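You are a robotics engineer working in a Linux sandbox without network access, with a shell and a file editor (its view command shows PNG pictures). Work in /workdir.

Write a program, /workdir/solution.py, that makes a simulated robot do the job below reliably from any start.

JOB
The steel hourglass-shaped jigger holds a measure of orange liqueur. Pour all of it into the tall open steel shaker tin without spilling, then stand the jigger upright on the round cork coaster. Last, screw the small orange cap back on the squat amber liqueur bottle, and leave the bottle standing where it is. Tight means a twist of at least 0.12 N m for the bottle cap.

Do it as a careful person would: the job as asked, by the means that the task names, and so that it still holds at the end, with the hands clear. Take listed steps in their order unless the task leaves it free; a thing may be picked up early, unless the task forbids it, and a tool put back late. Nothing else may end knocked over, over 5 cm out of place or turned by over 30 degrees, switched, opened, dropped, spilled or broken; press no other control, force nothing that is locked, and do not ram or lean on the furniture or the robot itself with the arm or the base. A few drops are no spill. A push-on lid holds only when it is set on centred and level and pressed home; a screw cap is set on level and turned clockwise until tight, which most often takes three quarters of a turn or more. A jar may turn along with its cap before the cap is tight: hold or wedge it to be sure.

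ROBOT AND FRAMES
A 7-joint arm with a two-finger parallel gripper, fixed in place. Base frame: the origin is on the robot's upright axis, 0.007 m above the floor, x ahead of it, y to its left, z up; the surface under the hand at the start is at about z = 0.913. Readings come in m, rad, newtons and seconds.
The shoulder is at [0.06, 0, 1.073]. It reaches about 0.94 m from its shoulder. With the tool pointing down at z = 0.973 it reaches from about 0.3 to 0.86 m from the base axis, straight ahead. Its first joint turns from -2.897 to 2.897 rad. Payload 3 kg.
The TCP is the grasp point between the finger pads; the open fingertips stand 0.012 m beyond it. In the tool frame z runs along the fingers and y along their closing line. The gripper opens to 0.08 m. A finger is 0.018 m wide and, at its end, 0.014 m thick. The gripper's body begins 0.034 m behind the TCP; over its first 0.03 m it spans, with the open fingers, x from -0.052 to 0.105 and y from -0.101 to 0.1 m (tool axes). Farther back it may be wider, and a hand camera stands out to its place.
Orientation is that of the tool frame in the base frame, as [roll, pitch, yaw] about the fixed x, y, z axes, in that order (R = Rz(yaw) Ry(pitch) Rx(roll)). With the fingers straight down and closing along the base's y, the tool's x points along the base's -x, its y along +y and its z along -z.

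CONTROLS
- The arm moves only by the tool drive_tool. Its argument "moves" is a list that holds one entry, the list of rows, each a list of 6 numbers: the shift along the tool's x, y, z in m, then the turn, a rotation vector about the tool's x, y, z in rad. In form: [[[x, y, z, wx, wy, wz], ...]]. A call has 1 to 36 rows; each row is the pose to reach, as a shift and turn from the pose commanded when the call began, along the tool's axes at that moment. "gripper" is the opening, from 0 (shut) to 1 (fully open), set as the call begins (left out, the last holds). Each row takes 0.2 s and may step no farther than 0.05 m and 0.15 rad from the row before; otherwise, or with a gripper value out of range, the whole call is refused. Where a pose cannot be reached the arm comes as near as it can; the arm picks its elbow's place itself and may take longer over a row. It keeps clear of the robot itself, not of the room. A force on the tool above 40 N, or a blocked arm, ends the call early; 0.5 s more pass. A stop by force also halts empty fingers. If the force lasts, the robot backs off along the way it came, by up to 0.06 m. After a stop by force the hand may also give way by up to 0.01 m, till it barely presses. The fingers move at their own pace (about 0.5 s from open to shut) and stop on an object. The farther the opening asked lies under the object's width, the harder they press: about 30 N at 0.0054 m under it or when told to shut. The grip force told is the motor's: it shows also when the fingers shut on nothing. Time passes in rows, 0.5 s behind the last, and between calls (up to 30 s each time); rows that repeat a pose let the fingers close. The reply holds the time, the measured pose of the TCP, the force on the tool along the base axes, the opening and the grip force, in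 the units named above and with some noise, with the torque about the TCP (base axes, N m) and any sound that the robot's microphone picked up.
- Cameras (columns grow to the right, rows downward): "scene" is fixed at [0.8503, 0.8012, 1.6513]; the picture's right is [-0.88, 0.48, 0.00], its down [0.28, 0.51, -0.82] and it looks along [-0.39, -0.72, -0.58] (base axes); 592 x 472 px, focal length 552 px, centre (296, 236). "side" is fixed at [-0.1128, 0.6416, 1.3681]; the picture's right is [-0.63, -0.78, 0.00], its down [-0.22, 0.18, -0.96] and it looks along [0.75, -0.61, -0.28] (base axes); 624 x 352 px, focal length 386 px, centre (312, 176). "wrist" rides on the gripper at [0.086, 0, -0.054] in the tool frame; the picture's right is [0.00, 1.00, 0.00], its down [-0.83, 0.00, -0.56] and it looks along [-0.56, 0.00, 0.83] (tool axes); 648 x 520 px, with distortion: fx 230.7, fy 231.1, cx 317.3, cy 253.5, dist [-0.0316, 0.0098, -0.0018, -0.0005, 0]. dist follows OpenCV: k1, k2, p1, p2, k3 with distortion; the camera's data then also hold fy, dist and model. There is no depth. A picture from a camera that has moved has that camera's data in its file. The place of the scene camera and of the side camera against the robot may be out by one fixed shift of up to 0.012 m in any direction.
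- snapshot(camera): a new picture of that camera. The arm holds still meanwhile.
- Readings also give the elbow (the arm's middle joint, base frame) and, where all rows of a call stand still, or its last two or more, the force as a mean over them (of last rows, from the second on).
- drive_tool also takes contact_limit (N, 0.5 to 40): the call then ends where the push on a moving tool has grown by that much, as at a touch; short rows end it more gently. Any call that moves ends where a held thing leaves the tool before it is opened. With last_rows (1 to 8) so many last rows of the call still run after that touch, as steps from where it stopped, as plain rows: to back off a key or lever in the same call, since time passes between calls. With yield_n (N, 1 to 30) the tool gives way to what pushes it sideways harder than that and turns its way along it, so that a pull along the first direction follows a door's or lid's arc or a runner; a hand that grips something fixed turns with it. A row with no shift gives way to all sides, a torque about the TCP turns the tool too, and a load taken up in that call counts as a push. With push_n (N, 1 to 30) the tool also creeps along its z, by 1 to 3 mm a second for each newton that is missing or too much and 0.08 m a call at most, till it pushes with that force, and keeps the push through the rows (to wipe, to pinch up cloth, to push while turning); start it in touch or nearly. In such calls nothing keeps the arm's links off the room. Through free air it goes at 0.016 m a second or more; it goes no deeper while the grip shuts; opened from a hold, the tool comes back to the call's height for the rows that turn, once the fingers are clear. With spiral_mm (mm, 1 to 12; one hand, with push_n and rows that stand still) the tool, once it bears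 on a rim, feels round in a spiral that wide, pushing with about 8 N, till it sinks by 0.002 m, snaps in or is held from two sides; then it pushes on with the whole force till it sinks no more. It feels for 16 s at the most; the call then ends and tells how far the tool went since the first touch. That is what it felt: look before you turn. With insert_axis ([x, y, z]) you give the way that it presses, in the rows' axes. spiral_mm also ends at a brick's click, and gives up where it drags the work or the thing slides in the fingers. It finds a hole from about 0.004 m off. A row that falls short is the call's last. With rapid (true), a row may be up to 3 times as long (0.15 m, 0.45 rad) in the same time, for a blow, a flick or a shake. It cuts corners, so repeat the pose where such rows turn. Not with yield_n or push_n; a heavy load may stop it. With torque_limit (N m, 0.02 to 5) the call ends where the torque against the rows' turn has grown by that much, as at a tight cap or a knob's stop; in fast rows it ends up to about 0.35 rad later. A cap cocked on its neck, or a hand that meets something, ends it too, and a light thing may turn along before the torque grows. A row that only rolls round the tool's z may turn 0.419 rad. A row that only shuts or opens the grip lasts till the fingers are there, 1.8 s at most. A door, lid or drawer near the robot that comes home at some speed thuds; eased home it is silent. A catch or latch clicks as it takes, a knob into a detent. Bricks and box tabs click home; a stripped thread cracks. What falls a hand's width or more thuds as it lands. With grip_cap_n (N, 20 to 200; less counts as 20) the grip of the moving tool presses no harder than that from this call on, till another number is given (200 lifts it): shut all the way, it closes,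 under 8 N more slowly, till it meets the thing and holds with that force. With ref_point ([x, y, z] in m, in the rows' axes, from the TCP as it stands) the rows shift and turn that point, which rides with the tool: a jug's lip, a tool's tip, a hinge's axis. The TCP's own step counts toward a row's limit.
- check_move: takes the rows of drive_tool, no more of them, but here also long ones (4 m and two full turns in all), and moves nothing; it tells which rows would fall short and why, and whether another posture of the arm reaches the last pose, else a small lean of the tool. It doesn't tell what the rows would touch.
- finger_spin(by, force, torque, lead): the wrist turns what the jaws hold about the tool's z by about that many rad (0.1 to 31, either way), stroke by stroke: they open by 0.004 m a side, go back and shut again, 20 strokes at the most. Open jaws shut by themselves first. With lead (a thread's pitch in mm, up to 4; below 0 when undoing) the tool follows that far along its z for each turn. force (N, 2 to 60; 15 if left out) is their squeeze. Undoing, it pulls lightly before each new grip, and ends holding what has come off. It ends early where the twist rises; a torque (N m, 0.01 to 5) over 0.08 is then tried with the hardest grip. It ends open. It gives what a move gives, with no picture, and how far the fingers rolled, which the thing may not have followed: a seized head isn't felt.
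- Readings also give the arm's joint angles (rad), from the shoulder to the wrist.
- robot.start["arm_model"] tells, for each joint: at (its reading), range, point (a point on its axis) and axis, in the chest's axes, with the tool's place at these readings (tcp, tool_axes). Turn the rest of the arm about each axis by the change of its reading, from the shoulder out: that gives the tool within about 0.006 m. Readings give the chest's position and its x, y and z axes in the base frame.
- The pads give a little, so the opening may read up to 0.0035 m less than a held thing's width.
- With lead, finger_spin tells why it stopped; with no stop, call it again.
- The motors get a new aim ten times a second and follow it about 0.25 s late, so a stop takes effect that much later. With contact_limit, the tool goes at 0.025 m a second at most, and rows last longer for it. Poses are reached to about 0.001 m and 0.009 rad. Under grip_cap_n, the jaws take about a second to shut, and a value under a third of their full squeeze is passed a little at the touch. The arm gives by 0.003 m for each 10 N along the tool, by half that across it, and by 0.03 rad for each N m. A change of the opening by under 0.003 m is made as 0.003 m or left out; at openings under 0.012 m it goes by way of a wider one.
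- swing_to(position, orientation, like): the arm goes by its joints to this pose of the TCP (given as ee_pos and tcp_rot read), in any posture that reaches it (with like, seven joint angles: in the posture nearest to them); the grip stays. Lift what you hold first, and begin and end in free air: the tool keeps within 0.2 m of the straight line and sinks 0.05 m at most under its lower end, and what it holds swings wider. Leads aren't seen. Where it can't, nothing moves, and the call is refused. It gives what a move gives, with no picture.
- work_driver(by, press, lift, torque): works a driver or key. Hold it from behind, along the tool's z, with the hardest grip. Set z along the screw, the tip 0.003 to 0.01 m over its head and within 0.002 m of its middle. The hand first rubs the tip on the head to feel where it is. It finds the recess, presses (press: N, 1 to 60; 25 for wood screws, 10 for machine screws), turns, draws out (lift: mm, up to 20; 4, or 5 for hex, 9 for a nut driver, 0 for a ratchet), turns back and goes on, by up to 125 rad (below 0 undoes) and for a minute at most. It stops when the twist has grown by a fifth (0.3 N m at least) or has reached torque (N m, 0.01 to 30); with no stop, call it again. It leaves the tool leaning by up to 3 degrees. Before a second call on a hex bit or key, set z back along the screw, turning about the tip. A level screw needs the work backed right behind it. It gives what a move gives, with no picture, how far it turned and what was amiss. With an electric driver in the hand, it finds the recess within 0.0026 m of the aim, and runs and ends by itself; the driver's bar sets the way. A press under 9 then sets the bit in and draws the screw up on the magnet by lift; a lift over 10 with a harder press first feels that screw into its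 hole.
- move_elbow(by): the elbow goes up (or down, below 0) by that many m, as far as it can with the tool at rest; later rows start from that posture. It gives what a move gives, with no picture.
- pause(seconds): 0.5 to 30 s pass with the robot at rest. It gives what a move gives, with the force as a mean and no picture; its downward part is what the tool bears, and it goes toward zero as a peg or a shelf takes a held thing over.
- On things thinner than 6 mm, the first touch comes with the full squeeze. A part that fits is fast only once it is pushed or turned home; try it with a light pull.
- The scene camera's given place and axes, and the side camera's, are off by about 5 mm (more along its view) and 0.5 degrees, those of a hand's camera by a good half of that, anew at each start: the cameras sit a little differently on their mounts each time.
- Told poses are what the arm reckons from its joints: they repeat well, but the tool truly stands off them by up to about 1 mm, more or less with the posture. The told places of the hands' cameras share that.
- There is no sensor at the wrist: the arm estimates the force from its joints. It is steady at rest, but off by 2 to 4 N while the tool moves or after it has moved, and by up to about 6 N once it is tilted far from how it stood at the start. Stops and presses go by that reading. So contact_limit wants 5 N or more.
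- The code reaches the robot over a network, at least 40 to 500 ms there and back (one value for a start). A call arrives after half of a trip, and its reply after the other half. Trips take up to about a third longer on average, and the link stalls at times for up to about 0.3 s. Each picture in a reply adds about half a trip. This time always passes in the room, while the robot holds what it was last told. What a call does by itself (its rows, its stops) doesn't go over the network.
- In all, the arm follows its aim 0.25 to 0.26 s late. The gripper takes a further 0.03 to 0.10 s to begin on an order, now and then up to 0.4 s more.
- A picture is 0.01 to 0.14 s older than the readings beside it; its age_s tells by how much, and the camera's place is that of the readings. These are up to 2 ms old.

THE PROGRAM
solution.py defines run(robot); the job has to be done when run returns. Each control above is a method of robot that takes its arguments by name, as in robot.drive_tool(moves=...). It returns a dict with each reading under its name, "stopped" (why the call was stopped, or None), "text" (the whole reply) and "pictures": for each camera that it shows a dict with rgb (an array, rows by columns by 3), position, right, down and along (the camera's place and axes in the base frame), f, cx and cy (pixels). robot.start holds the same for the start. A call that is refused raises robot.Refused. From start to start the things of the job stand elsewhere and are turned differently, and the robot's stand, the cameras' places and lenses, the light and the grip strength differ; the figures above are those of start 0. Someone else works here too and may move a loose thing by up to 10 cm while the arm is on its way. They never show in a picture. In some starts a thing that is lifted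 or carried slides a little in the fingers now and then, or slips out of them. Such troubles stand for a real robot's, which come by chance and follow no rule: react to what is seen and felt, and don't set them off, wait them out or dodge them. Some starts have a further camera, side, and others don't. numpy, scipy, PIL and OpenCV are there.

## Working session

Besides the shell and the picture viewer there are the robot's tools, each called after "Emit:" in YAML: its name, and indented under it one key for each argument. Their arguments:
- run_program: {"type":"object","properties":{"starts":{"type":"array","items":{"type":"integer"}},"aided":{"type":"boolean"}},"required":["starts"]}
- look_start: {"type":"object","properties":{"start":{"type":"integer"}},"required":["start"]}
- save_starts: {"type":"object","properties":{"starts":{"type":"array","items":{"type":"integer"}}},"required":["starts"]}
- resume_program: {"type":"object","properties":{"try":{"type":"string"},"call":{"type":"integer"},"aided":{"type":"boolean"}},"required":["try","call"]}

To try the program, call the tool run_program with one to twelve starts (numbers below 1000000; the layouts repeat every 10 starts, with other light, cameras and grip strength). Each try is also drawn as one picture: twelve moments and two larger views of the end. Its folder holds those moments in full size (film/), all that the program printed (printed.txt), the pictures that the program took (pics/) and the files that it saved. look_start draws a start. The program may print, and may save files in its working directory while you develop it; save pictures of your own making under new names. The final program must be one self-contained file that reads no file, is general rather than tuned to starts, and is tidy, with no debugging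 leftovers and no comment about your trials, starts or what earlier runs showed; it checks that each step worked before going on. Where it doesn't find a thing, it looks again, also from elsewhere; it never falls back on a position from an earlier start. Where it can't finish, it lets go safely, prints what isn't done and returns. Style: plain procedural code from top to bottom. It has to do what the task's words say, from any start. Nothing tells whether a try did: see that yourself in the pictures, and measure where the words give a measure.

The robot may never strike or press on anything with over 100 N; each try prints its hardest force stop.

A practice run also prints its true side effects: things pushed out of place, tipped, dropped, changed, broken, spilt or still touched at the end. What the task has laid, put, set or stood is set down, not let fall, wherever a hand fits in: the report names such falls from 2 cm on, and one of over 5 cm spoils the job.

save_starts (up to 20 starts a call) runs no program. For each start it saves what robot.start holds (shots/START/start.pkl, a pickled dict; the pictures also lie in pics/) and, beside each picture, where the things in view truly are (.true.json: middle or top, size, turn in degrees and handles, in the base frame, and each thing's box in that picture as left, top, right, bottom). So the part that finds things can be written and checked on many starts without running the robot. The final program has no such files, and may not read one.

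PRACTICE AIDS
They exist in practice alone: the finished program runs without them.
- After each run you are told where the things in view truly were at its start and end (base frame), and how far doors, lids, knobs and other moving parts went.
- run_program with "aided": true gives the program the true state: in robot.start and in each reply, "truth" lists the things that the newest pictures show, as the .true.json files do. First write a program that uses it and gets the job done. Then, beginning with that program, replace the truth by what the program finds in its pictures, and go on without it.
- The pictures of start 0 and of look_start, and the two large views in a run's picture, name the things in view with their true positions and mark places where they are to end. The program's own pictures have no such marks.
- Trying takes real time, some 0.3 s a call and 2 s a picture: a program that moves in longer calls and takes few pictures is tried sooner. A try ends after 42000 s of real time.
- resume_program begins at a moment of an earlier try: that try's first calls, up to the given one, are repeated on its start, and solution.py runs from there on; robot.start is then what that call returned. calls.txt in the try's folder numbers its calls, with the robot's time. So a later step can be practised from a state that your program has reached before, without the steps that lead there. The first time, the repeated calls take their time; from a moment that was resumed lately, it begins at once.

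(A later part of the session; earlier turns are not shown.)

```bash
cd /workdir && cat dev/parts/40_see* dev/parts/50_find*
```

```text
# ---------------------------------------------------------------- pictures

# Where the hand camera is meant to sit in the tool frame, and its right, down and along as columns.
MOUNT = np.array([0.08745, 0.0, -0.0533])
MOUNT_AXES = np.array([[0, -0.82693, -0.5623], [1, 0, 0], [0, -0.5623, 0.82693]])
# Straight edges of an open finger and of the hand's body, from end to end, in mm of the tool frame.
FINGER_EDGES = np.array([
    [(7.15, 41.50, 10.09), (7.22, 48.50, 10.17)], [(8.94, 48.91, -4.84), (8.91, 48.80, 7.16)],
    [(7.12, 47.72, -6.15), (-6.88, 47.69, -6.17)], [(-8.62, 41.00, -5.85), (-8.67, 46.50, -5.96)],
    [(8.91, 53.78, -4.84), (8.87, 53.65, 6.66)], [(9.03, 56.01, -7.83), (10.46, 63.99, -21.95)],
    [(-8.86, 48.20, -7.82), (-10.00, 54.67, -18.69)], [(-8.70, 39.86, -4.97), (-8.70, 39.81, -0.77)],
    [(10.54, 64.58, -24.04), (10.49, 64.56, -32.24)], [(15.99, 3.00, -35.09), (16.00, 60.00, -35.05)]]) / 1000


def project(view, points):
    """Pixels of base-frame points; those behind or far beside the camera land outside the picture."""
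    local = (points - view["pos"]) @ view["rot"]
    depth = np.maximum(local[..., 2], 0.3 * norm(local[..., :2]) + 1e-9)
    x, y = local[..., 0] / depth, local[..., 1] / depth
    k1, k2, p1, p2, k3 = view["dist"]
    r = x * x + y * y
    gain = 1 + r * (k1 + r * (k2 + r * k3))
    bent = np.stack([x * gain + 2 * p1 * x * y + p2 * (r + 2 * x * x),
                     y * gain + 2 * p2 * x * y + p1 * (r + 2 * y * y)], -1)
    return bent * view["focal"] + view["centre"]


def sample(image, pixels):
    flat = pixels.reshape(-1, 2).astype(np.float32)
    grid = np.pad(flat, ((0, 256 - len(flat) % 256), (0, 0))).reshape(-1, 256, 2)
    values = cv2.remap(image, grid, None, cv2.INTER_LINEAR)
    return values.reshape((-1,) + image.shape[2:])[:len(flat)].reshape(pixels.shape[:-1] + image.shape[2:])


def edge_tensor(rgb, blur):
    """Colour gradients as (strength, then the two parts that tell their doubled direction)."""
    smooth = np.sqrt(cv2.GaussianBlur(rgb, (0, 0), blur) + 0.02)
    gx, gy = (cv2.Scharr(smooth, -1, *order, scale=np.hypot(blur, 1) / 32) for order in ((1, 0), (0, 1)))
    return np.dstack([(gx * gx + gy * gy).mean(2), (gx * gx - gy * gy).mean(2), (2 * gx * gy).mean(2)])


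def edge_field(tensor):
    """Direction of the edges, of length near 1 on any clear edge."""
    return tensor[..., 1:] / (tensor[..., :1] + 0.012 ** 2)


def line_field(rgb, blur):
    """Direction of the thin dark lines, in the form of an edge field."""
    smooth = cv2.GaussianBlur(np.sqrt(rgb.mean(2)), (0, 0), blur)
    xx, xy, yy = (cv2.Sobel(smooth, -1, *order, scale=blur ** 2 / 4) for order in ((2, 0), (1, 1), (0, 2)))
    field = np.dstack([xx - yy, 2 * xy])
    return field / (norm(field)[..., None] + 0.003)


def make_view(picture):
    rgb = np.asarray(picture["rgb"], np.float32) / 255
    axes = turn(turn_vector(np.array([picture["right"], picture["down"], picture["along"]]).T))
    view = {"rgb": rgb, "told": (np.array(picture["position"]), axes), "pos": np.array(picture["position"]), "rot": axes,
            "focal": np.array([picture["f"], picture.get("fy", picture["f"])]),
            "centre": np.array([picture["cx"], picture["cy"]]), "dist": picture.get("dist", np.zeros(5)),
            "tensor": edge_tensor(rgb, 0.7), "open": np.ones(rgb.shape[:2], np.float32)}
    view["field"] = edge_field(edge_tensor(rgb, 1.0))
    return view


def remount(view, pos, rot, error):
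    return dict(view, pos=pos + rot @ error[:3], rot=rot @ turn(error[3:]))


def normals_of(view, points, tangents):
    along = unit(project(view, points + 0.0005 * tangents) - project(view, points))
    return along[..., ::-1] * [1, -1]


def doubled(normals):
    return np.stack([normals[..., 0] ** 2 - normals[..., 1] ** 2, 2 * normals[..., 0] * normals[..., 1]], -1)


def edge_support(view, points, tangents, shifts):
    """For each shift of the points: how well edges run along them, summed, and how many are in view."""
    pixels = project(view, points + shifts[:, None])
    seen = sample(view["open"], pixels)
    agree = (sample(view["field"], pixels) * doubled(normals_of(view, points, tangents))).sum(-1)
    return (agree * seen).sum(1), seen.sum(1)


def nearest_edges(view, points, tangents, span):
    """The edge that runs along each point within span pixels: its pixel, its normal and its weight."""
    pixels, normals = project(view, points), normals_of(view, points, tangents)
    offsets = np.arange(-span - 1, span + 1.01, 0.25)
    tensor = sample(view["tensor"], pixels[:, None] + offsets[:, None] * normals[:, None])
    power = np.maximum(0, (tensor[..., 1:] * doubled(normals)[:, None]).sum(-1))
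    power = np.sqrt(ndimage.gaussian_filter1d(power, 1.6, axis=1, mode="nearest"))
    before, at, after = power[:, :-2], power[:, 1:-1], power[:, 2:]
    merit = (at > before) * (at >= after) * at ** 2 / (at ** 2 + 0.025 ** 2)
    pick = np.arange(len(points)), np.argmax(merit * np.exp(-0.5 * (offsets[1:-1] / span) ** 2), 1)
    fraction = (before - after)[pick] / np.minimum((before - 2 * at + after)[pick], -1e-9) / 2
    found = pixels + (offsets[1:-1][pick[1]] + 0.25 * np.clip(fraction, -1, 1))[:, None] * normals
    return found, normals, merit[pick] * (sample(view["open"], found) > 0.99)


def fit_edges(model, guess, spread, spans=(3, 2, 1.5)):
    """Parameters near guess at which model(parameters), a list of (view, points, tangents), lies on edges."""
    values = guess
    for span in spans:
        targets = [nearest_edges(*part, span) for part in model(values)]

        def misfit(trial):
            parts = []
            for (view, points, _), (found, normals, weight) in zip(model(trial), targets):
                miss = ((project(view, points) - found) * normals).sum(1) / (0.35 * span)
                parts.append(np.sign(miss) * np.sqrt(weight * np.log1p(miss ** 2)))
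            return np.concatenate(parts + [(trial - guess) / spread])

        values = least_squares(misfit, values, x_scale=0.001, xtol=1e-6, ftol=1e-4, max_nfev=15).x
    return values


def finger_edges():
    ends = np.vstack([FINGER_EDGES, FINGER_EDGES * [1, -1, 1]])
    points = np.linspace(ends[:, 0], ends[:, 1], 7, axis=1).reshape(-1, 3)
    return points, np.repeat(unit(ends[:, 1] - ends[:, 0]), 7, 0)


def mount_error(views):
    """How the hand camera sits off its told place (shift, then turn), from the open fingers in its pictures."""
    points, tangents = finger_edges()
    shifts = np.stack(choices(np.arange(-11, 12), np.arange(-11, 12), np.arange(-15, 16)), 1) / 1000
    support = sum(edge_support(remount(view, MOUNT, MOUNT_AXES, np.zeros(6)), points[::2], tangents[::2],
                               -shifts @ MOUNT_AXES.T)[0] for view in views)
    return fit_edges(lambda error: [(remount(view, MOUNT, MOUNT_AXES, error), points, tangents) for view in views],
                     np.r_[shifts[np.argmax(support)], 0, 0, 0], np.repeat([0.01, 0.003], 3) / np.sqrt(len(views)))


# ---------------------------------------------------------------- finding things

# Colours as least and greatest log(red / green), log(green / blue) and log(red), each against the counter's.
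COLOURS = {
    "orange": [(0.28, 0.42, -0.9), (9, 9, 9)],
    "cork": [(0.08, 0.13, -0.8), (0.32, 0.55, 9)],
    "amber": [(0.11, 0.02, -9), (9, 9, -0.35)],
    "red": [(0.33, -9, -9), (9, 0.35, -0.2)],
    "olive": [(-9, 0.22, -9), (0.22, 9, -0.4)],
    "dark": [(-9, -9, -9), (0.08, 0.1, -0.95)],
    "black": [(-9, -9, -9), (0.25, 9, -0.8)],
    "steel": [(-9, -9, -1.3), (-0.03, -0.02, 9)],
}
# What each thing shows: heights of its ring edges, and patches of colour as (colour, height, radius, facing).
# A patch is a disc that faces up (1) or down (-1), or a band round the wall (0).
RINGS = {"jigger": [0.1217, 0], "tin": [0.166], "coaster": [0.006], "cap": [0.0234, 0], "bottle": [0.218, 0],
         "mezcal": [0.35, 0], "strainer": [0.097, 0], "martini": [0.165, 0.003], "pint": [0.15]}
PATCHES = {"jigger": [("steel", 0.12, 0.012, 1)], "tin": [("dark", 0.166, 0.03, 1)],
           "coaster": [("cork", 0.006, 0.035, 1)], "strainer": [("steel", 0.05, 0.032, 1)],
           "cap": [("orange", 0.02, 0.008, 1), ("orange", 0.012, 0.014, 0), ("black", 0, 0.008, -1)],
           "bottle": [("amber", 0.135, 0.03, 1), ("amber", 0.19, 0.006, 1)],
           "mezcal": [("red", 0.32, 0.007, 1), ("olive", 0.235, 0.018, 1)], "martini": [], "pint": []}
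# How well a thing's edges and its colours must match for it to count as seen.
LEAST_LIKENESS = {"jigger": (0.24, 0.48), "tin": (0.35, 0.4), "coaster": (0.4, 0.55), "cap": (0.3, 0.6),
                  "bottle": (0.25, 0.35), "mezcal": (0.3, 0.3), "strainer": (0.28, 0), "martini": (0.25, 0),
                  "pint": (0.35, 0)}


def patches_of(job, name):
    """A thing's patches of colour. The empty jigger has none: it mirrors the room."""
    return [] if name == "jigger" and not job["full"] else PATCHES[kind_of(name)]


def counter_colour(views):
    pixels = np.vstack([view["rgb"][::3, ::3][view["open"][::3, ::3] > 0] for view in views])
    light = pixels.mean(1)
    return np.median(pixels[light > np.percentile(light, 75)], 0)


def colour_match(job, rgb, colour):
    red, green, blue = np.moveaxis(np.log(rgb / job["colour"] + 0.04), -1, 0)
    tint = np.stack([red - green, green - blue, red], -1)
    least, greatest = COLOURS[colour]
    return np.clip(np.minimum(tint - least, greatest - tint).min(-1) / 0.05 + 0.5, 0, 1)


def hand_view(job, view, opening, hold=None):
    """A view of the hand camera, put in its true place, with the hand and its load masked out."""
    own = remount(view, MOUNT, MOUNT_AXES, job["mount"])
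    mask = np.ones(view["open"].shape, np.uint8)
    pad = np.stack(choices([-0.009, 0.009], [0, 0.0145], [-0.007, 0.0115]), 1)
    shank = np.vstack([pad[::2] + [0, 0.001, 0], np.stack(choices([-0.011, 0.011], [0.008, 0.026], [-0.021, -0.036]), 1)])
    blocks = [(block + [0, opening / 2, 0]) * [1, side, 1] for block in (pad, shank) for side in (-1, 1)]
    if hold:
        rings = [z * UP + r * level(np.arange(24) * np.pi / 12) for z, r in OUTLINE[hold["name"]]]
        blocks += [hold["foot"] + np.vstack(pair) @ frame_along(hold["axis"]).T for pair in zip(rings, rings[1:])]
    for block in blocks:
        cv2.fillConvexPoly(mask, cv2.convexHull(project(own, block).round().astype(np.int32)), 0)
    mask[int(project(own, FINGER_EDGES[-1, 1] * [[1, 1, 1], [1, -1, 1]])[:, 1].min()) - 2:] = 0
    mask = cv2.erode(mask, np.ones((7, 7), np.uint8), borderValue=0)
    return dict(remount(view, *view["told"], job["mount"]), open=mask.astype(np.float32))


def hidden(kind, points, eye):
    """Which points, given like the eye from the foot of a thing, lie behind that thing."""
    steps = np.geomspace(0.004, 0.45, 45)[:, None]
    ray = points[:, None] + np.minimum(steps, norm(eye - points)[:, None, None]) * unit(eye - points)[:, None]
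    heights, radii = np.array(OUTLINE[kind]).T
    return (norm(ray[..., :2]) < np.interp(ray[..., 2] - 0.0003, heights, radii, 0, 0) - 0.0007).any(1)


def contour(kind, eye):
    """Points and directions of the edges that a thing shows to the eye, all given from its foot."""
    heights, radii = np.array(OUTLINE[kind]).T
    z = np.tile(np.linspace(0.002, max(RINGS[kind]) - 0.002, int(6 * heights[-1] / radii.max()) + 1), 2)
    r = np.interp(z, heights, radii)
    slope = (np.interp(z + 1e-4, heights, radii) - r) / 1e-4
    cosine = (r + slope * (eye[2] - z)) / (norm(eye[:2]) + 1e-9)
    outward = level(np.arctan2(eye[1], eye[0]) + np.repeat([-1, 1], len(z) // 2) * np.arccos(np.clip(cosine, -1, 1)))
    flank = r[:, None] * outward + np.outer(z, UP)
    shown = np.abs(cosine) < 0.98
    points, tangents = [flank[shown]], [unit(np.cross(outward - np.outer(slope, UP), flank - eye))[shown]]
    outward = level(np.linspace(0, 2 * np.pi, 60, endpoint=False))
    for height in RINGS[kind]:
        points.append(np.interp(height, heights, radii) * outward + height * UP)
        tangents.append(np.cross(UP, outward))
    points, tangents = np.vstack(points), np.vstack(tangents)
    shown = ~hidden(kind, points, eye)
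    return points[shown], tangents[shown]


def posed_contour(kind, foot, axis, eye):
    """The same for a thing with any foot and axis."""
    frame = frame_along(axis)
    points, tangents = contour(kind, (eye - foot) @ frame)
    return points @ frame.T + foot, tangents @ frame.T


def in_sight(job, name, points, eye):
    """Which base-frame points no other known thing hides from the eye."""
    shown = np.ones(len(points), bool)
    for other, place in job["things"].items():
        if other != name and other not in job["fallen"]:
            shown &= ~hidden(kind_of(other), points - place, eye - place)
    return shown


def contours(job, name, place, views):
    """For each view, the edges of a thing at place that nothing else hides: (view, points, directions)."""
    parts = []
    for view in views:
        points, tangents = posed_contour(kind_of(name), place, axis_of(job, name), view["pos"])
        shown = in_sight(job, name, points, view["pos"])
        parts.append((view, points[shown], tangents[shown]))
    return parts


def likeness(job, name, place, views):
    """How well the views show a thing at place: its edges (up to 1), its colours (up to 1), edge points seen."""
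    agree, seen = np.sum([edge_support(*part, np.zeros((1, 3))) for part in contours(job, name, place, views)], 0)[:, 0]
    axis, match, count = axis_of(job, name), 0.0, 0.0
    outward = level(2.4 * np.arange(24)) @ frame_along(axis).T
    for colour, height, radius, facing in patches_of(job, name):
        points = place + height * axis + radius * np.sqrt(np.linspace(0.1 if facing else 1, 1, 24))[:, None] * outward
        for view in views:
            pixels = project(view, points)
            weight = np.maximum(0, (unit(view["pos"] - points) * (facing * axis if facing else outward)).sum(1))
            weight *= sample(view["open"], pixels) * in_sight(job, name, points, view["pos"])
            match, count = match + weight @ colour_match(job, sample(view["rgb"], pixels), colour), count + weight.sum()
    return agree / (seen + 5), (match + 0.5) / (count + 1), seen


def is_like(name, edges, colours):
    return edges > LEAST_LIKENESS[kind_of(name)][0] and colours > LEAST_LIKENESS[kind_of(name)][1]


def rough_place(job, name, place, views, scope, count=21):
    """Of count by count places within scope, the one at which most edges run along a thing's outline."""
    shifts = np.stack(choices(np.linspace(-scope, scope, count), np.linspace(-scope, scope, count), [0.0]), 1)
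    agree, seen = np.sum([edge_support(*part, shifts) for part in contours(job, name, place, views)], 0)
    return place + shifts[np.argmax(agree / (seen + 20) - norm(shifts))]


def refine(job, name, place, views, scope, leeway=0.0003):
    """The place within about scope at which a thing's edges fit the views; its height may give by leeway."""
    place = rough_place(job, name, place, views, scope)
    parts = contours(job, name, place, views)
    return place + fit_edges(lambda shift: [(view, points + shift, tangents) for view, points, tangents in parts],
                             np.zeros(3), np.array([0.003, 0.003, leeway]))


def flattened(job, view, height):
    """A view laid onto the grid at a height over the counter, and where it shows that grid."""
    pixels = project(view, GRID + (job["counter"] + height) * UP)
    return sample(view["rgb"], pixels), sample(view["open"], pixels)


def evidence(job, kind, views):
    """For each place of the grid, how much its top ring and its colours speak for a thing standing there."""
    heights, radii = np.array(OUTLINE[kind]).T
    rows, columns = np.mgrid[-22:23, -22:23] * CELL
    away, direction = np.hypot(rows, columns), doubled(unit(np.dstack([columns, rows])))
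    total, discs = 0, [patch[:3] for patch in patches_of(job, kind) if patch[3] > 0]
    for colour, height, radius in [(None, RINGS[kind][0], np.interp(RINGS[kind][0], heights, radii))] + discs:
        kernel = 1.0 * (away <= radius) if colour else np.exp(-0.5 * ((away - radius) / 0.002) ** 2)
        kernel /= kernel.sum()
        votes, seen = 0, 0
        for view in views:
            flat, mask = flattened(job, view, height)
            vote = colour_match(job, flat, colour)[..., None] if colour else edge_field(edge_tensor(flat, 0.6))
            votes, seen = votes + vote * mask[..., None], seen + mask
        kernels = [kernel] if colour else [kernel * direction[..., 0], kernel * direction[..., 1]]
        votes = sum(cv2.filter2D(votes[..., i], -1, k) for i, k in enumerate(kernels))
        total = total + (0.4 if colour == "steel" else 1) * votes / (cv2.filter2D(seen, -1, kernel) + 1.5)
    return total


def vacant(job, name, places):
    """Which places lie on the counter and leave a thing room beside the others. Anything may be on the coaster."""
    free = on_map(job["edge"], places) > 0
    for other, place in job["things"].items():
        if other != name and "coaster" not in (name, other):
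            free &= norm(places - place) > OUTLINE[kind_of(other)][0][1] + OUTLINE[kind_of(name)][0][1] - 0.005
    return free


def peaks(job, name, votes, count=5):
    """The vacant places on the counter with most votes for a thing, apart from each other."""
    grid, places = GRID + job["counter"] * UP, []
    votes = votes * vacant(job, name, grid)
    for _ in range(count):
        places.append(grid[np.unravel_index(np.argmax(votes), votes.shape)])
        votes[norm(grid - places[-1]) < OUTLINE[kind_of(name)][0][1] + 0.005] = 0
    return places


def merit_of(edges, colours):
    return edges * min(1, 0.3 + 1.4 * colours)


def find(job, name, views, leeway=0.0003):
    """Enter the place of a thing, if the views show it standing on the counter."""
    places = peaks(job, name, evidence(job, kind_of(name), views))
    places = [refine(job, name, place, views, 0.012, leeway) for place in places]
    found = [likeness(job, name, place, views)[:2] + (place,) for place in places]
    note(job, "find", name, found[:3])
    found = [entry for entry in found if is_like(name, *entry[:2])]
    if found:
        job["things"][name] = max(found, key=lambda entry: merit_of(*entry[:2]))[2]


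def cap_pose(job, middle, views):
    """Whether the cap, with its middle about there, stands or lies: how well the best pose matches, and its axis."""
    axes, (top, radius) = np.array([UP, -UP, *level(np.arange(36) * np.pi / 18)]), OUTLINE["cap"][-1]
    matches, count = np.zeros(len(axes)), 0.2
    for view in views:
        plane = frame_along(unit(view["pos"] - middle))[:, :2]
        pixels = project(view, middle + 0.0005 * np.mgrid[-62:63, -62:63].T @ plane.T)
        if sample(view["open"], pixels).mean() < 0.9 or not in_sight(job, "cap", middle[None], view["pos"])[0]:
            continue
        rgb, count = sample(view["rgb"], pixels), count + 1
        red, _, blue = np.moveaxis(np.log(rgb / (np.median(rgb, (0, 1)) + 0.001) + 0.04), -1, 0)
        orange_and_dark = np.clip(np.dstack([(red - blue) / 0.7, -red / 0.9]), 0, 1).astype(np.float32)
        for i, axis in enumerate(axes):
            ring = radius * level(np.arange(24) * np.pi / 12) @ frame_along(axis).T
            mouth, lid = (np.int32(16 * ((ring + end * top * axis) @ plane / 0.0005 + 48)) for end in (-0.5, 0.5))
            model = np.zeros((97, 97, 2), np.float32)
            cv2.fillConvexPoly(model, cv2.convexHull(np.vstack([mouth, lid])), (1, 0), shift=4)
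            if axis @ (view["pos"] - middle) < 0:
                cv2.fillConvexPoly(model, mouth, (0, 1), shift=4)
            matches[i] += cv2.matchTemplate(orange_and_dark, cv2.GaussianBlur(model, (0, 0), 2.5), cv2.TM_CCOEFF_NORMED).max()
    return matches.max() / count, axes[np.argmax(matches)]


def resting_foot(job, name, spot, axis, views, scope):
    """The foot of a thing that rests on the counter with the given axis, its middle within scope of a spot."""
    half, radius = height_of(name) / 2, OUTLINE[name][0][1] + 0.0007
    foot = np.r_[spot[:2], job["counter"] + (half if axis[2] else radius)] - half * axis
    return rough_place(dict(job, fallen={name: axis}), name, foot, views, scope)


def enter_pose(job, name, foot, axis, views):
    """Fit the place and the heading of a fallen thing to the views, and enter them."""
    half = height_of(name) / 2
    middle, parts = foot + half * axis, contours(dict(job, fallen={name: axis}), name, foot, views)

    def model(change):
        rot = yaw(change[3])
        return [(view, middle + change[:3] + (points - middle) @ rot.T, tangents @ rot.T) for view, points, tangents in parts]

    change = fit_edges(model, np.zeros(4), np.array([0.003, 0.003, 0.001, 0.1]))
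    job["fallen"][name] = yaw(change[3]) @ axis
    job["things"][name] = middle + change[:3] - half * job["fallen"][name]
    if axis[2] > 0.5:
        del job["fallen"][name]


def newly_covered(job, views, size):
    """For each place of the grid, how much of the counter round it was bare at first and is not now."""
    return ndimage.gaussian_filter((job["bare"] - bare_counter(job, views)) * (job["edge"] > 0), size / CELL)


def find_cap(job, views):
    """Enter the pose of the cap, if the views show it on the bottle or anywhere on the counter."""
    if "bottle" in job["things"] and likeness(job, "cap", cap_seat(job), views)[1] > 0.55:
        job["things"]["cap"] = cap_seat(job)
        return
    votes = (evidence(job, "cap", views) + newly_covered(job, views, 0.01)) * (job["clutter"] > 0)
    middles = [spot + 0.013 * UP for spot in peaks(job, "cap", votes, 8)]
    poses = [cap_pose(job, middle, views) + (middle,) for middle in middles]
    note(job, "rest", "cap", poses, likeness(job, "cap", cap_seat(job), views))
    match, axis, middle = max(poses, key=lambda pose: pose[0])
    if match > 0.65:
        enter_pose(job, "cap", resting_foot(job, "cap", middle, axis, views, 0.008), axis, views)


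def find_jigger(job, views):
    """Enter the pose of the jigger, if the views show it standing or lying anywhere on the counter."""
    poses = [(refine(job, "jigger", spot, views, 0.012), UP) for spot in peaks(job, "jigger", evidence(job, "jigger", views))]
    for spot in peaks(job, "jigger", newly_covered(job, views, 0.025), 3):
        poses += [(resting_foot(job, "jigger", spot, axis, views, 0.035), axis) for axis in level(np.arange(48) * np.pi / 24)]
    matches = [likeness(dict(job, fallen={"jigger": axis}), "jigger", foot, views)[0] for foot, axis in poses]
    note(job, "rest", "jigger", [(matches[i], poses[i]) for i in np.argsort(matches)[::-1][:4]])
    if max(matches) > 0.25:
        enter_pose(job, "jigger", *poses[np.argmax(matches)], views)


def near_things(job, margin, names=None):
    return np.any([norm(GRID[..., :2] - place[:2]) < OUTLINE[kind_of(name)][0][1] + margin
                   for name, place in job["things"].items() if name in (names or [name])], 0)


def bare_counter(job, views):
    """For each place of the grid, the share of the views that show the bare counter there."""
    near, bare, seen = near_things(job, 0.1), 0, 0
    for view in views:
        flat, mask = flattened(job, view, 0)
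        mask = mask > 0.99
        if np.sum(near & mask) > 2000:
            red, green, blue = np.moveaxis(np.log(flat / np.median(flat[near & mask], 0) + 0.04), -1, 0)
            bare, seen = bare + mask * (abs(red - green) < 0.07) * (abs(green - blue) < 0.11) * (red > -0.42), seen + mask
    return bare / (seen + 0.5)


def map_counter(job, views):
    """Enter for each place of the grid how far it lies within the counter's edge, and how far from small things."""
    job["bare"] = bare_counter(job, views)
    pieces = ndimage.label(ndimage.binary_opening(job["bare"] > 0.45, iterations=5))[0]
    largest = pieces == np.argmax(np.bincount(pieces.ravel(), minlength=2)[1:]) + 1
    largest |= near_things(job, 0, ("coaster", "tin", "bottle", "mezcal", "cap"))
    corners = cv2.convexHull(cv2.findNonZero(largest.astype(np.uint8)))
    job["edge"] = CELL * ndimage.distance_transform_edt(cv2.fillConvexPoly(np.zeros(pieces.shape, np.uint8), corners, 1))
    clutter = (job["edge"] > 0.02) & (job["bare"] < 0.2) & ~near_things(job, 0.03)
    job["clutter"] = CELL * ndimage.distance_transform_edt(~ndimage.binary_opening(clutter, iterations=5))


def fit_together(job, views):
    """Fit the camera's mount, the counter's height and the things' places at once to views with open fingers."""
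    names = [name for name in ("coaster", "tin", "bottle", "mezcal", "jigger") if name in job["things"]]
    parts = [contours(job, name, job["things"][name], views) for name in names]
    fingers, whole = finger_edges(), [dict(view, open=np.ones_like(view["open"])) for view in views]
    merged = [(view, np.vstack([part[i][1] for part in parts]), np.vstack([part[i][2] for part in parts]),
               np.repeat(np.arange(len(names)), [len(part[i][1]) for part in parts])) for i, view in enumerate(views)]

    def shifts(values):
        return np.c_[values[7:].reshape(-1, 2), values[6] - np.array([job["things"][name][2] for name in names])]

    def model(values):
        return ([(remount(view, MOUNT, MOUNT_AXES, values[:6]), *fingers) for view in whole]
                + [(remount(view, *view["told"], values[:6]), points + shifts(values)[owner], tangents)
                   for view, points, tangents, owner in merged])

    guess = np.r_[job["mount"], job["counter"], np.zeros(2 * len(names))]
    values = fit_edges(model, guess, np.r_[np.repeat([0.003, 0.001], 3), np.full(len(guess) - 6, 0.01)])
    job["mount"], job["counter"] = values[:6], values[6]
    for name, shift in zip(names, shifts(values)):
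        job["things"][name] = job["things"][name] + shift
```

```bash
cd /workdir && cat dev/parts/60_plan*
```

```text
# ---------------------------------------------------------------- ways of working

PAD = np.array([0, 0, 0.002])                   # middle of the finger pads in the tool frame
OPEN = 0.06                                     # opening with which the hand comes onto a thing and leaves it
REGRIP = 0.046                                  # opening between the strokes on the cap
LIFT = 0.03                                     # a thing that is taken is first raised straight by this much
TILTS = np.radians(np.arange(0, 116, 5))        # the jigger's tilts in a pour


def grip_pitches(name, axis, target):
    """Pitches of the fingers against a thing, as if it stood upright, that suit a target, with what each costs."""
    if target == "counter":
        return dict.fromkeys(np.arange(-11, 13) * np.pi / 12, 0.0)
    if name == "jigger":
        by_rim = {1.57: 2.0, 1.2: 2.0, 1.95: 2.0} if target == "coaster" else {}
        return {0.1: 0.0, 0.22: 0.3, 0.35: 0.7, 0.48: 1.0, **by_rim}
    if axis[2] > 0.5:
        return {1.57: 0.0, 1.36: 0.5, 1.78: 0.5, 1.15: 1.0, 1.95: 1.0, 0.95: 1.5, 0.82: 2.0}
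    return {0.6: 0.0, 0.35: 0.2, 0.1: 0.5, 2.55: 0.3, 2.8: 0.6}


def grip_of(job, name, rot):
    """How far up a thing the pads take it with these tool axes, and how wide it is there."""
    axis = axis_of(job, name)
    if name == "cap":
        return 0.0162 if axis[2] > -0.5 else 0.0072, 0.0313
    by_rim = axis[2] > 0.5 and np.mean(rot[..., 2, 2]) < -0.75
    return (0.119, 0.045) if by_rim else (0.074, 0.019)


def grip_point(job, name, rot):
    """Where the tool stands, with the given axes, to take a thing."""
    return job["things"][name] + grip_of(job, name, rot)[0] * axis_of(job, name) - rot @ PAD


def finger_height(job, pos, rot):
    """How far the open fingertips stand over the counter, or over the coaster where that is under them."""
    corners = np.stack(choices([-0.009, 0.009], [-OPEN / 2 - 0.014, OPEN / 2 + 0.014], [0.0115]), 1)
    corners = pos[..., None, :] + corners @ inverse(rot)
    ground = job["counter"]
    if "coaster" in job["things"]:
        ground += height_of("coaster") * (norm((corners - job["things"]["coaster"])[..., :2]) < 0.053)
    return (corners[..., 2] - ground).min(-1)


def hold_of(job, name, pos, rot):
    """How a thing sits in the tool frame once the fingers, closing at this pose, have squared it."""
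    axis, (height, width) = unit(axis_of(job, name) @ rot * [1, 0, 1]), grip_of(job, name, rot)
    point = PAD + (grip_point(job, name, rot) - pos) @ rot * [1, 0, 1]
    return {"name": name, "foot": point - height * axis, "axis": axis, "width": width}


def pitch_of(hold):
    """The pitch of the fingers at which the held thing is upright."""
    return np.arctan2(-hold["axis"][2], hold["axis"][0])


def load_of(hold):
    """A held thing as balls in the tool frame."""
    if hold is None:
        return None
    heights, radii = np.array(OUTLINE[hold["name"]]).T
    z = np.linspace(0.006, heights[-1] - 0.006, int(heights[-1] / 0.011) + 1)
    return np.c_[hold["foot"] + np.outer(z, hold["axis"]), np.interp(z, heights, radii) + 0.002]


def uprighted(hold, rot):
    """The tool axes nearest to rot with which the held thing stands upright."""
    axis = rot @ hold["axis"]
    lean = np.cross(axis, UP)
    return turn(unit(lean) * np.arctan2(norm(lean), axis[..., 2])[..., None]) @ rot


def stand_off(pos, rot):
    """The point back and above pos from which the open hand comes onto a thing."""
    return pos + 0.08 * unit(UP - rot[..., 2] * [1, 1, 0])


def pour_paths(job, hold):
    """Ways to come down beside the tin and tip the jigger with its lip low over it: places, axes and costs."""
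    tin = job["things"]["tin"]
    toward, drift, spin = choices(np.radians(np.arange(-90, 91, 15)), [-0.5, 0, 0.5], [-0.4, 0, 0.4])
    tipping = turn(level(toward + np.pi / 2)[:, None] * TILTS[:, None])
    rot = yaw(np.outer(drift, TILTS)) @ tipping @ yaw(np.outer(spin, TILTS)) @ hand(0.0, pitch_of(hold))
    flow = level(toward[:, None] + np.outer(drift, TILTS))
    top, radius = OUTLINE["jigger"][-1]
    lip = rot @ (hold["foot"] + top * hold["axis"])
    lip += radius * (np.cos(TILTS)[:, None] * flow - np.outer(np.sin(TILTS), UP))
    short = np.interp(np.degrees(TILTS), [0, 25, 60, 115], [0.056, 0.014, 0.013, 0.004])  # of the tin's axis
    pos = height_of("tin") * UP - short[:, None] * flow - lip
    heights = np.arange(0.008, 0.18, 0.003)
    centres, radii = hand_balls(pos + tin, rot, hold["width"], load_of(hold))
    drop = heights[np.argmax([gap_to(job, "tin", centres + height * UP, radii) > 0.005 for height in heights], 0)]
    later = np.abs(np.subtract.outer(TILTS, TILTS))
    drop = np.max(drop[:, None, :] - 0.09 * (np.hypot(later, 0.1) - 0.1), -1)
    cost = 60 * drop[:, 5:14].mean(1) + 0.2 * (np.abs(drift) + np.abs(spin))
    pos = pos + drop[..., None] * UP
    hover = pos[:, :1] + np.maximum(0, top + 0.03 - drop[:, :1, None]) * UP
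    side, shape = choices(bearing(job, tin) + np.linspace(-2, 2, 21), np.flatnonzero(cost < 6.5))
    pos = tin + apply(yaw(side)[:, None], np.hstack([hover, pos])[shape])
    return pos, yaw(side)[:, None] @ np.hstack([rot[:, :1], rot])[shape], 1.5 * cost[shape]


def set_down_paths(pos, rot):
    """Paths that come down onto each of the poses and draw back from it."""
    pos = np.stack([pos + 0.025 * UP, pos, (pos + stand_off(pos, rot)) / 2, stand_off(pos, rot)], 1)
    return pos, np.repeat(rot[:, None], 4, 1)


def coaster_paths(job, hold):
    """Ways to stand the held thing on the coaster: places, axes and costs."""
    rot = hand(np.arange(42) * np.pi / 21, pitch_of(hold))
    pos = job["things"]["coaster"] + height_of("coaster") * UP - rot @ hold["foot"]
    return set_down_paths(pos, rot) + (np.zeros(len(pos)),)


def room_at(job, spots):
    """How far spots on the counter lie from its edge, from anything on it and from where a lost thing may be."""
    gaps = [norm(spots[..., :2] - place[:2]) - max(radius for _, radius in OUTLINE[kind_of(name)])
            - MOVED * (name == job["lost"]) for name, place in job["things"].items()]
    return np.min(gaps + [on_map(job["edge"], spots), on_map(job["clutter"], spots)], 0)


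def counter_paths(job, hold):
    """Ways to put the held thing down on a roomy spot, upright or else on its side: places, axes and costs."""
    spots = GRID[::12, ::12].reshape(-1, 3) + job["counter"] * UP
    out = norm((spots - job["arm"]["points"][0])[:, :2])
    cost = 30 * np.maximum(0, 0.13 - room_at(job, spots)) + 30 * np.maximum(0, abs(out - 0.55) - 0.13)
    cost += 2 * norm(spots - tool(job)[0]) + job["dice"].uniform(0, 0.4, len(spots))
    tilts = np.radians([0, 90, -90, 108, -108, 180][:1 if job["full"] else 3 if hold["name"] == "jigger" else 6])
    spot, azimuth, tilt = choices(np.argsort(cost)[:5], np.arange(16) * np.pi / 8, tilts)
    rot = hand(azimuth, pitch_of(hold) + tilt)
    lowest = np.min([z * np.cos(tilt) - r * np.abs(np.sin(tilt)) for z, r in OUTLINE[hold["name"]]], 0)
    pos, downward = spots[spot] - np.outer(lowest, UP) - rot @ hold["foot"], rot[:, 2, 2] < 0.2
    return set_down_paths(pos[downward], rot[downward]) + ((cost[spot] + 3 * abs(tilt))[downward],)


def screw_paths(job, hold):
    """Ways to lower the cap onto the neck and turn it by a stroke: places, axes and costs."""
    rot = hand(np.arange(48)[:, None] * np.pi / 24 - np.r_[0, np.linspace(-0.05, STROKE + 0.05, 7)], pitch_of(hold))
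    pos = neck_of(job) + np.outer(np.r_[0.035, np.full(7, -SET_ON - 0.005)], UP) - rot @ hold["foot"]
    return pos, rot, np.zeros(len(pos))


# For each place that a thing is carried to: the ways to work there, and how wide the jaws go meanwhile.
WORK = {"tin": (pour_paths, 0.019), "coaster": (coaster_paths, OPEN), "counter": (counter_paths, OPEN),
        "bottle": (screw_paths, REGRIP)}


# ---------------------------------------------------------------- planning

LEG = 0.36                          # the longest straight leg of a route
LEANS = (-1, 0, 1)                  # sideways leans of the elbow, and
WRISTS = (-2.3, -1.3, 0, 1.3, 2.3)  # rolls of the forearm, from which postures are sought
JOINT_WEIGHTS = np.array([0.2, 0.3, 0.2, 0.4, 0.7, 0.5, 0.4])


def low_elbow(job, joints):
    return 2 * np.maximum(0, job["counter"] + 0.4 - forward(job["arm"], joints)[2][..., 3, 2])


def distinct_best(cost, postures, count):
    """Indices of the cheapest postures that differ clearly from each other."""
    picked = []
    for i in np.argsort(cost):
        if np.isinf(cost[i]) or len(picked) == count:
            break
        if (np.abs(postures[picked, 3:] - postures[i, 3:]).max(1) > 0.25).all():
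            picked.append(i)
    return picked


def work_goals(job, hold, target):
    """The best ways to work at a target: their paths, the postures that they begin in, and their costs."""
    pos, rot, own = WORK[target][0](job, hold)
    near = (norm(pos - 0.21 * rot[..., 2] - job["arm"]["points"][1]) < 0.8).all(1)
    path, lean, wrist = choices(np.arange(len(pos)), LEANS, WRISTS)
    drawn = np.argsort(own[path] - 99 * near[path] - 1.5 * job["dice"].gumbel(size=len(path)))[:1800]
    path = path[drawn]
    first = postures_for(job, pos[path, 0], rot[path, 0], lean[drawn], wrist[drawn])[0]
    coarse = np.unique(np.linspace(0, pos.shape[1] - 1, 9).round().astype(int))
    cost = path_cost(job, first, pos[path][:, coarse], rot[path][:, coarse], WORK[target][1], load_of(hold), target)[0]
    cost += own[path] + low_elbow(job, first)
    best = distinct_best(cost, first, 150)
    return {"pos": pos[path[best]], "rot": rot[path[best]], "own": own[path[best]], "joints": first[best],
            "cost": cost[best], "target": target, "opening": WORK[target][1]}


def cruise_goals(job, joints):
    """Poses at cruising height that lie handy for a posture, in the form of goals of work."""
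    pos, rot = forward(job["arm"], joints)[:2]
    radius, aside, heading, dip = choices([0.42, 0.54, 0.66], [-0.25, 0, 0.25], [-0.7, 0, 0.7], [0, 0.5])
    pos = job["arm"]["points"][0] * [1, 1, 0] + radius[:, None] * level(bearing(job, pos) + aside)
    pos += (job["counter"] + CRUISE) * UP
    rot = yaw(heading) @ turn(np.outer(0 * dip if job["hold"] else dip, np.cross(UP, rot[:, 2]))) @ rot
    joints, slack = reach(job["arm"], np.tile(joints, (len(pos), 1)), pos, rot, 25)
    return {"pos": pos[:, None], "rot": rot[:, None], "own": 0 * slack, "joints": joints,
            "cost": np.minimum(20, strain(slack, FAR)), "target": None, "opening": 0.08}


def leg_costs(job, joints, pos, rot, hold, first=False):
    """Costs of going straight from postures to poses, and the postures reached.

    A first leg may be as tight as its start is. A load had best stay upright, low and over the counter.
    """
    opening, load = hold["width"] if hold else 0.08, load_of(hold)
    pos0, rot0 = forward(job["arm"], joints)[:2]
    way, axes = between(pos0, rot0, pos, rot, 16)
    postures, slack = follow(job["arm"], joints, way, axes)
    gaps = np.zeros(way.shape[:2])
    gaps[slack > -1] = clearance(job, postures[slack > -1], opening, load)
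    effort = 1 + 40 * np.maximum(0, 1 - gaps / 0.05) ** 2
    if hold and not job["full"]:
        effort += 15 * (way[..., 2] - job["counter"]) + 15 * np.maximum(0, 1 - on_map(job["edge"], way) / 0.13) ** 2
        effort += 12 * np.minimum(0.4, norm(axes @ hold["axis"] - UP))
        if "tin" in job["things"]:
            effort += 10 * (norm((way - job["things"]["tin"])[..., :2]) < 0.08)
    slack += first * np.maximum(0, 0.06 - reach(job["arm"], joints, pos0, rot0, 0)[1])
    gap = gaps.min(1) + first * np.maximum(0, 0.005 - clearance(job, joints, opening, load))
    cost = 0.1 + apart(pos0, rot0, pos, rot) * effort.mean(1) + 0.5 * strain(slack, gap)
    return cost + 2 * np.abs(np.diff(postures, axis=1)).max((1, 2)) ** 2, postures[:, -1]


def blindness(job, hold, name, pos, rot):
    """Cost of poses from which the hand camera does not see a thing well past the load."""
    view = hand_view(job, dict(job["picture"], told=(MOUNT, MOUNT_AXES)), hold["width"], hold)
    top, radius = OUTLINE[name][-1]
    ring = job["things"][name] + top * UP + radius * level(np.arange(12) * np.pi / 6)
    return 16 * np.maximum(0, 0.75 - sample(view["open"], project(view, (ring - pos[:, None]) @ rot)).mean(1))


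def random_steps(job, joints, aims, hold, sight):
    """For each posture a pose, at most a leg away, that lies more or less on the way to its aim.

    With sight, some head for a place behind and beside the aim, from which the load does not hide it.
    """
    dice, count = job["dice"], len(joints)
    (pos0, rot0), (pos1, rot1) = forward(job["arm"], joints)[:2], forward(job["arm"], aims)[:2]
    lookout = dice.uniform(0.06, 0.16, (count, 1)) * (np.cross(rot1[..., 1], UP) + dice.choice([-1, 1], (count, 1)) * rot1[..., 1])
    pos1 = pos1 + sight * dice.integers(2, size=(count, 1)) * lookout
    share = np.clip(dice.uniform(-0.2, 1.2, (count, 3)), 0, 1)
    scatter = dice.choice([0.01, 0.04, 0.08, 0.15], (count, 1))
    pos = pos0 + share[:, [0, 0, 1]] * (pos1 - pos0) + scatter * dice.normal(size=(count, 3))
    pos[:, 2] = np.clip(pos[:, 2], job["counter"] + (norm(hold["foot"]) if hold else 0.02) + 0.03,
                        job["counter"] + CRUISE + 0.2)
    rot = forward(job["arm"], joints + share[:, 2:] * np.clip(aims - joints, -1.5, 1.5))[1]
    rot = turn(scatter * dice.normal(size=(count, 3)) * [1.5, 1.5, 5]) @ rot
    if hold:
        rot = np.where(job["full"] | (dice.uniform(size=(count, 1, 1)) < 0.6), uprighted(hold, rot), rot)
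    share = np.minimum(1, LEG / apart(pos0, rot0, pos, rot))[:, None]
    return pos0 + share * (pos - pos0), rot0 @ turn(share * turn_vector(inverse(rot0) @ rot))


def plan_route(job, start, goals, hold=None, sight=False, rounds=10):
    """Grow a tree of straight legs from a posture to the goals. Gives the cost, the stops' postures and the goal.

    With sight, the last leg begins where the target can be seen.
    """
    nodes, costs, parents = start[None], np.zeros(1), np.zeros(1, int)
    tried, grown = np.zeros((1, len(goals["cost"])), bool), np.zeros(0, int)
    best = (np.inf, None, None)
    for count in range(1, 4 * rounds + 1 if len(goals["cost"]) else 0):
        pos, rot = forward(job["arm"], nodes)[:2]
        blind = blindness(job, hold, goals["target"], pos, rot) if sight else 0 * costs
        way = apart(pos[:, None], rot[:, None], goals["pos"][:, 0], goals["rot"][:, 0])
        promise = costs[:, None] + goals["cost"] + 5 * way + 2 * norm((nodes[:, None] - goals["joints"]) * JOINT_WEIGHTS)
        order = promise + blind[:, None] + 99 * (tried | (way > LEG)) - 0.3 * job["dice"].gumbel(size=way.shape)
        node, goal = np.unravel_index(np.argsort(order, None)[:50], way.shape)
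        tried[node, goal] = True
        cost, reached = leg_costs(job, nodes[node], goals["pos"][goal, 0], goals["rot"][goal, 0], hold, node == 0)
        cost += path_cost(job, reached, goals["pos"][goal], goals["rot"][goal], goals["opening"], load_of(hold),
                          goals["target"])[0]
        cost = np.where(way[node, goal] > LEG, np.inf, cost + costs[node] + blind[node] + goals["own"][goal])
        if cost.min() < best[0]:
            stops, last = [reached[np.argmin(cost)]], node[np.argmin(cost)]
            while last:
                stops, last = [nodes[last]] + stops, parents[last]
            best = cost.min(), stops, goal[np.argmin(cost)]
        if count >= rounds and best[0] < goals["cost"].min() + 5 * count / rounds:
            break
        cell = np.unique(np.round(nodes[:, 3:] / 0.5) @ [1, 20, 400, 8000], return_inverse=True)[1]
        score = promise.min(1) + np.bincount(cell[grown], minlength=len(nodes))[cell] / 100 + 99 * (costs > best[0])
        weight = np.exp(2 * (score.min() - score)) / np.bincount(cell)[cell]
        node = job["dice"].choice(len(nodes), 200, p=weight / weight.sum())
        goal = np.argmin(promise[node] - 0.5 * job["dice"].gumbel(size=promise[node].shape), 1)
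        steps = random_steps(job, nodes[node], goals["joints"][goal], hold, sight)
        cost, reached = leg_costs(job, nodes[node], *steps, hold, node == 0)
        clear, grown = np.isfinite(cost), np.r_[grown, node]
        nodes, costs = np.vstack([nodes, reached[clear]]), np.r_[costs, (costs[node] + cost)[clear]]
        parents, tried = np.r_[parents, node[clear]], np.pad(tried, ((0, clear.sum()), (0, 0)))
    return best


def route_up(job, joints):
    return plan_route(job, joints, cruise_goals(job, joints), job["hold"], rounds=5)[:2]


def without(job, name):
    return dict(job, things={other: place for other, place in job["things"].items() if other != name})


def plan_grip(job, name, target):
    """The route down to where the hand stands off a thing, for the grip that best suits the work at the target."""
    later, axis, grips = without(job, name), axis_of(job, name), []
    sides = np.arange(42) * np.pi / 21 + job["dice"].uniform() if abs(axis[2]) > 0.5 else np.linspace(-0.2, 0.2, 7)
    side, lean, wrist = choices(sides, LEANS, WRISTS)
    for pitch, pitch_cost in grip_pitches(name, axis, target).items():
        rot = frame_along(axis) @ hand(side, pitch)
        pos = grip_point(job, name, rot)
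        hold = hold_of(job, name, pos[0], rot[0])
        if gap_to(job, name, pos[0] + HAND_BALLS[:, :3] @ rot[0].T, HAND_BALLS[:, 3]) < 0.002:
            continue
        gripping, slack = postures_for(job, pos, rot, lean, wrist)
        lifted = reach(job["arm"], gripping, pos + LIFT * UP, rot, 3)[0]
        fits = (slack > 0) & (finger_height(job, pos, rot) > -0.003)
        fits &= clearance(later, lifted, hold["width"]) > 0.002
        cost, ready = path_cost(later, gripping, *between(pos, rot, stand_off(pos, rot), rot, 6), OPEN, target="coaster")
        cost = np.where(fits, cost + pitch_cost + low_elbow(job, gripping), np.inf)
        if np.isfinite(cost).any():
            goals = work_goals(later, hold, target)
            for i in distinct_best(cost, gripping, 12 if len(goals["cost"]) else 0):
                rough = cost[i] + np.min(goals["cost"] + 2 * norm((goals["joints"] - gripping[i]) * JOINT_WEIGHTS))
                grips.append((rough, cost[i], ready[i], lifted[i], hold, goals))
    plans = []
    for rough, cost, ready, lifted, hold, goals in sorted(grips, key=lambda grip: grip[0])[:8]:
        up_cost, stops = route_up(job, ready)
        if np.isfinite(up_cost):
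            cost += up_cost + plan_route(later, lifted, goals, hold, rounds=6)[0]
            note(job, "grip", name, rough, cost, pitch_of(hold), ready)
            if np.isfinite(cost):
                plans.append((cost, stops[::-1] + [ready]))
        if len(plans) == 3:
            break
    return min(plans, key=lambda plan: plan[0])[1] if plans else None


def plan_regrip(job):
    """The route down to where the hand stands over the cap that sits on the bottle."""
    later, poses = without(job, "cap"), []
    for pitch, pitch_cost in grip_pitches("cap", UP, "bottle").items():
        rot = hand(0.0, pitch)
        goals = work_goals(later, hold_of(job, "cap", grip_point(job, "cap", rot), rot), "bottle")
        poses += zip(goals["cost"][:2] + pitch_cost, goals["joints"])
    for _, ready in sorted(poses, key=lambda pose: pose[0]):
        cost, stops = route_up(job, ready)
        if np.isfinite(cost):
            return stops[::-1] + [ready]
    raise RuntimeError("there is no clear way to the cap on the bottle")
```

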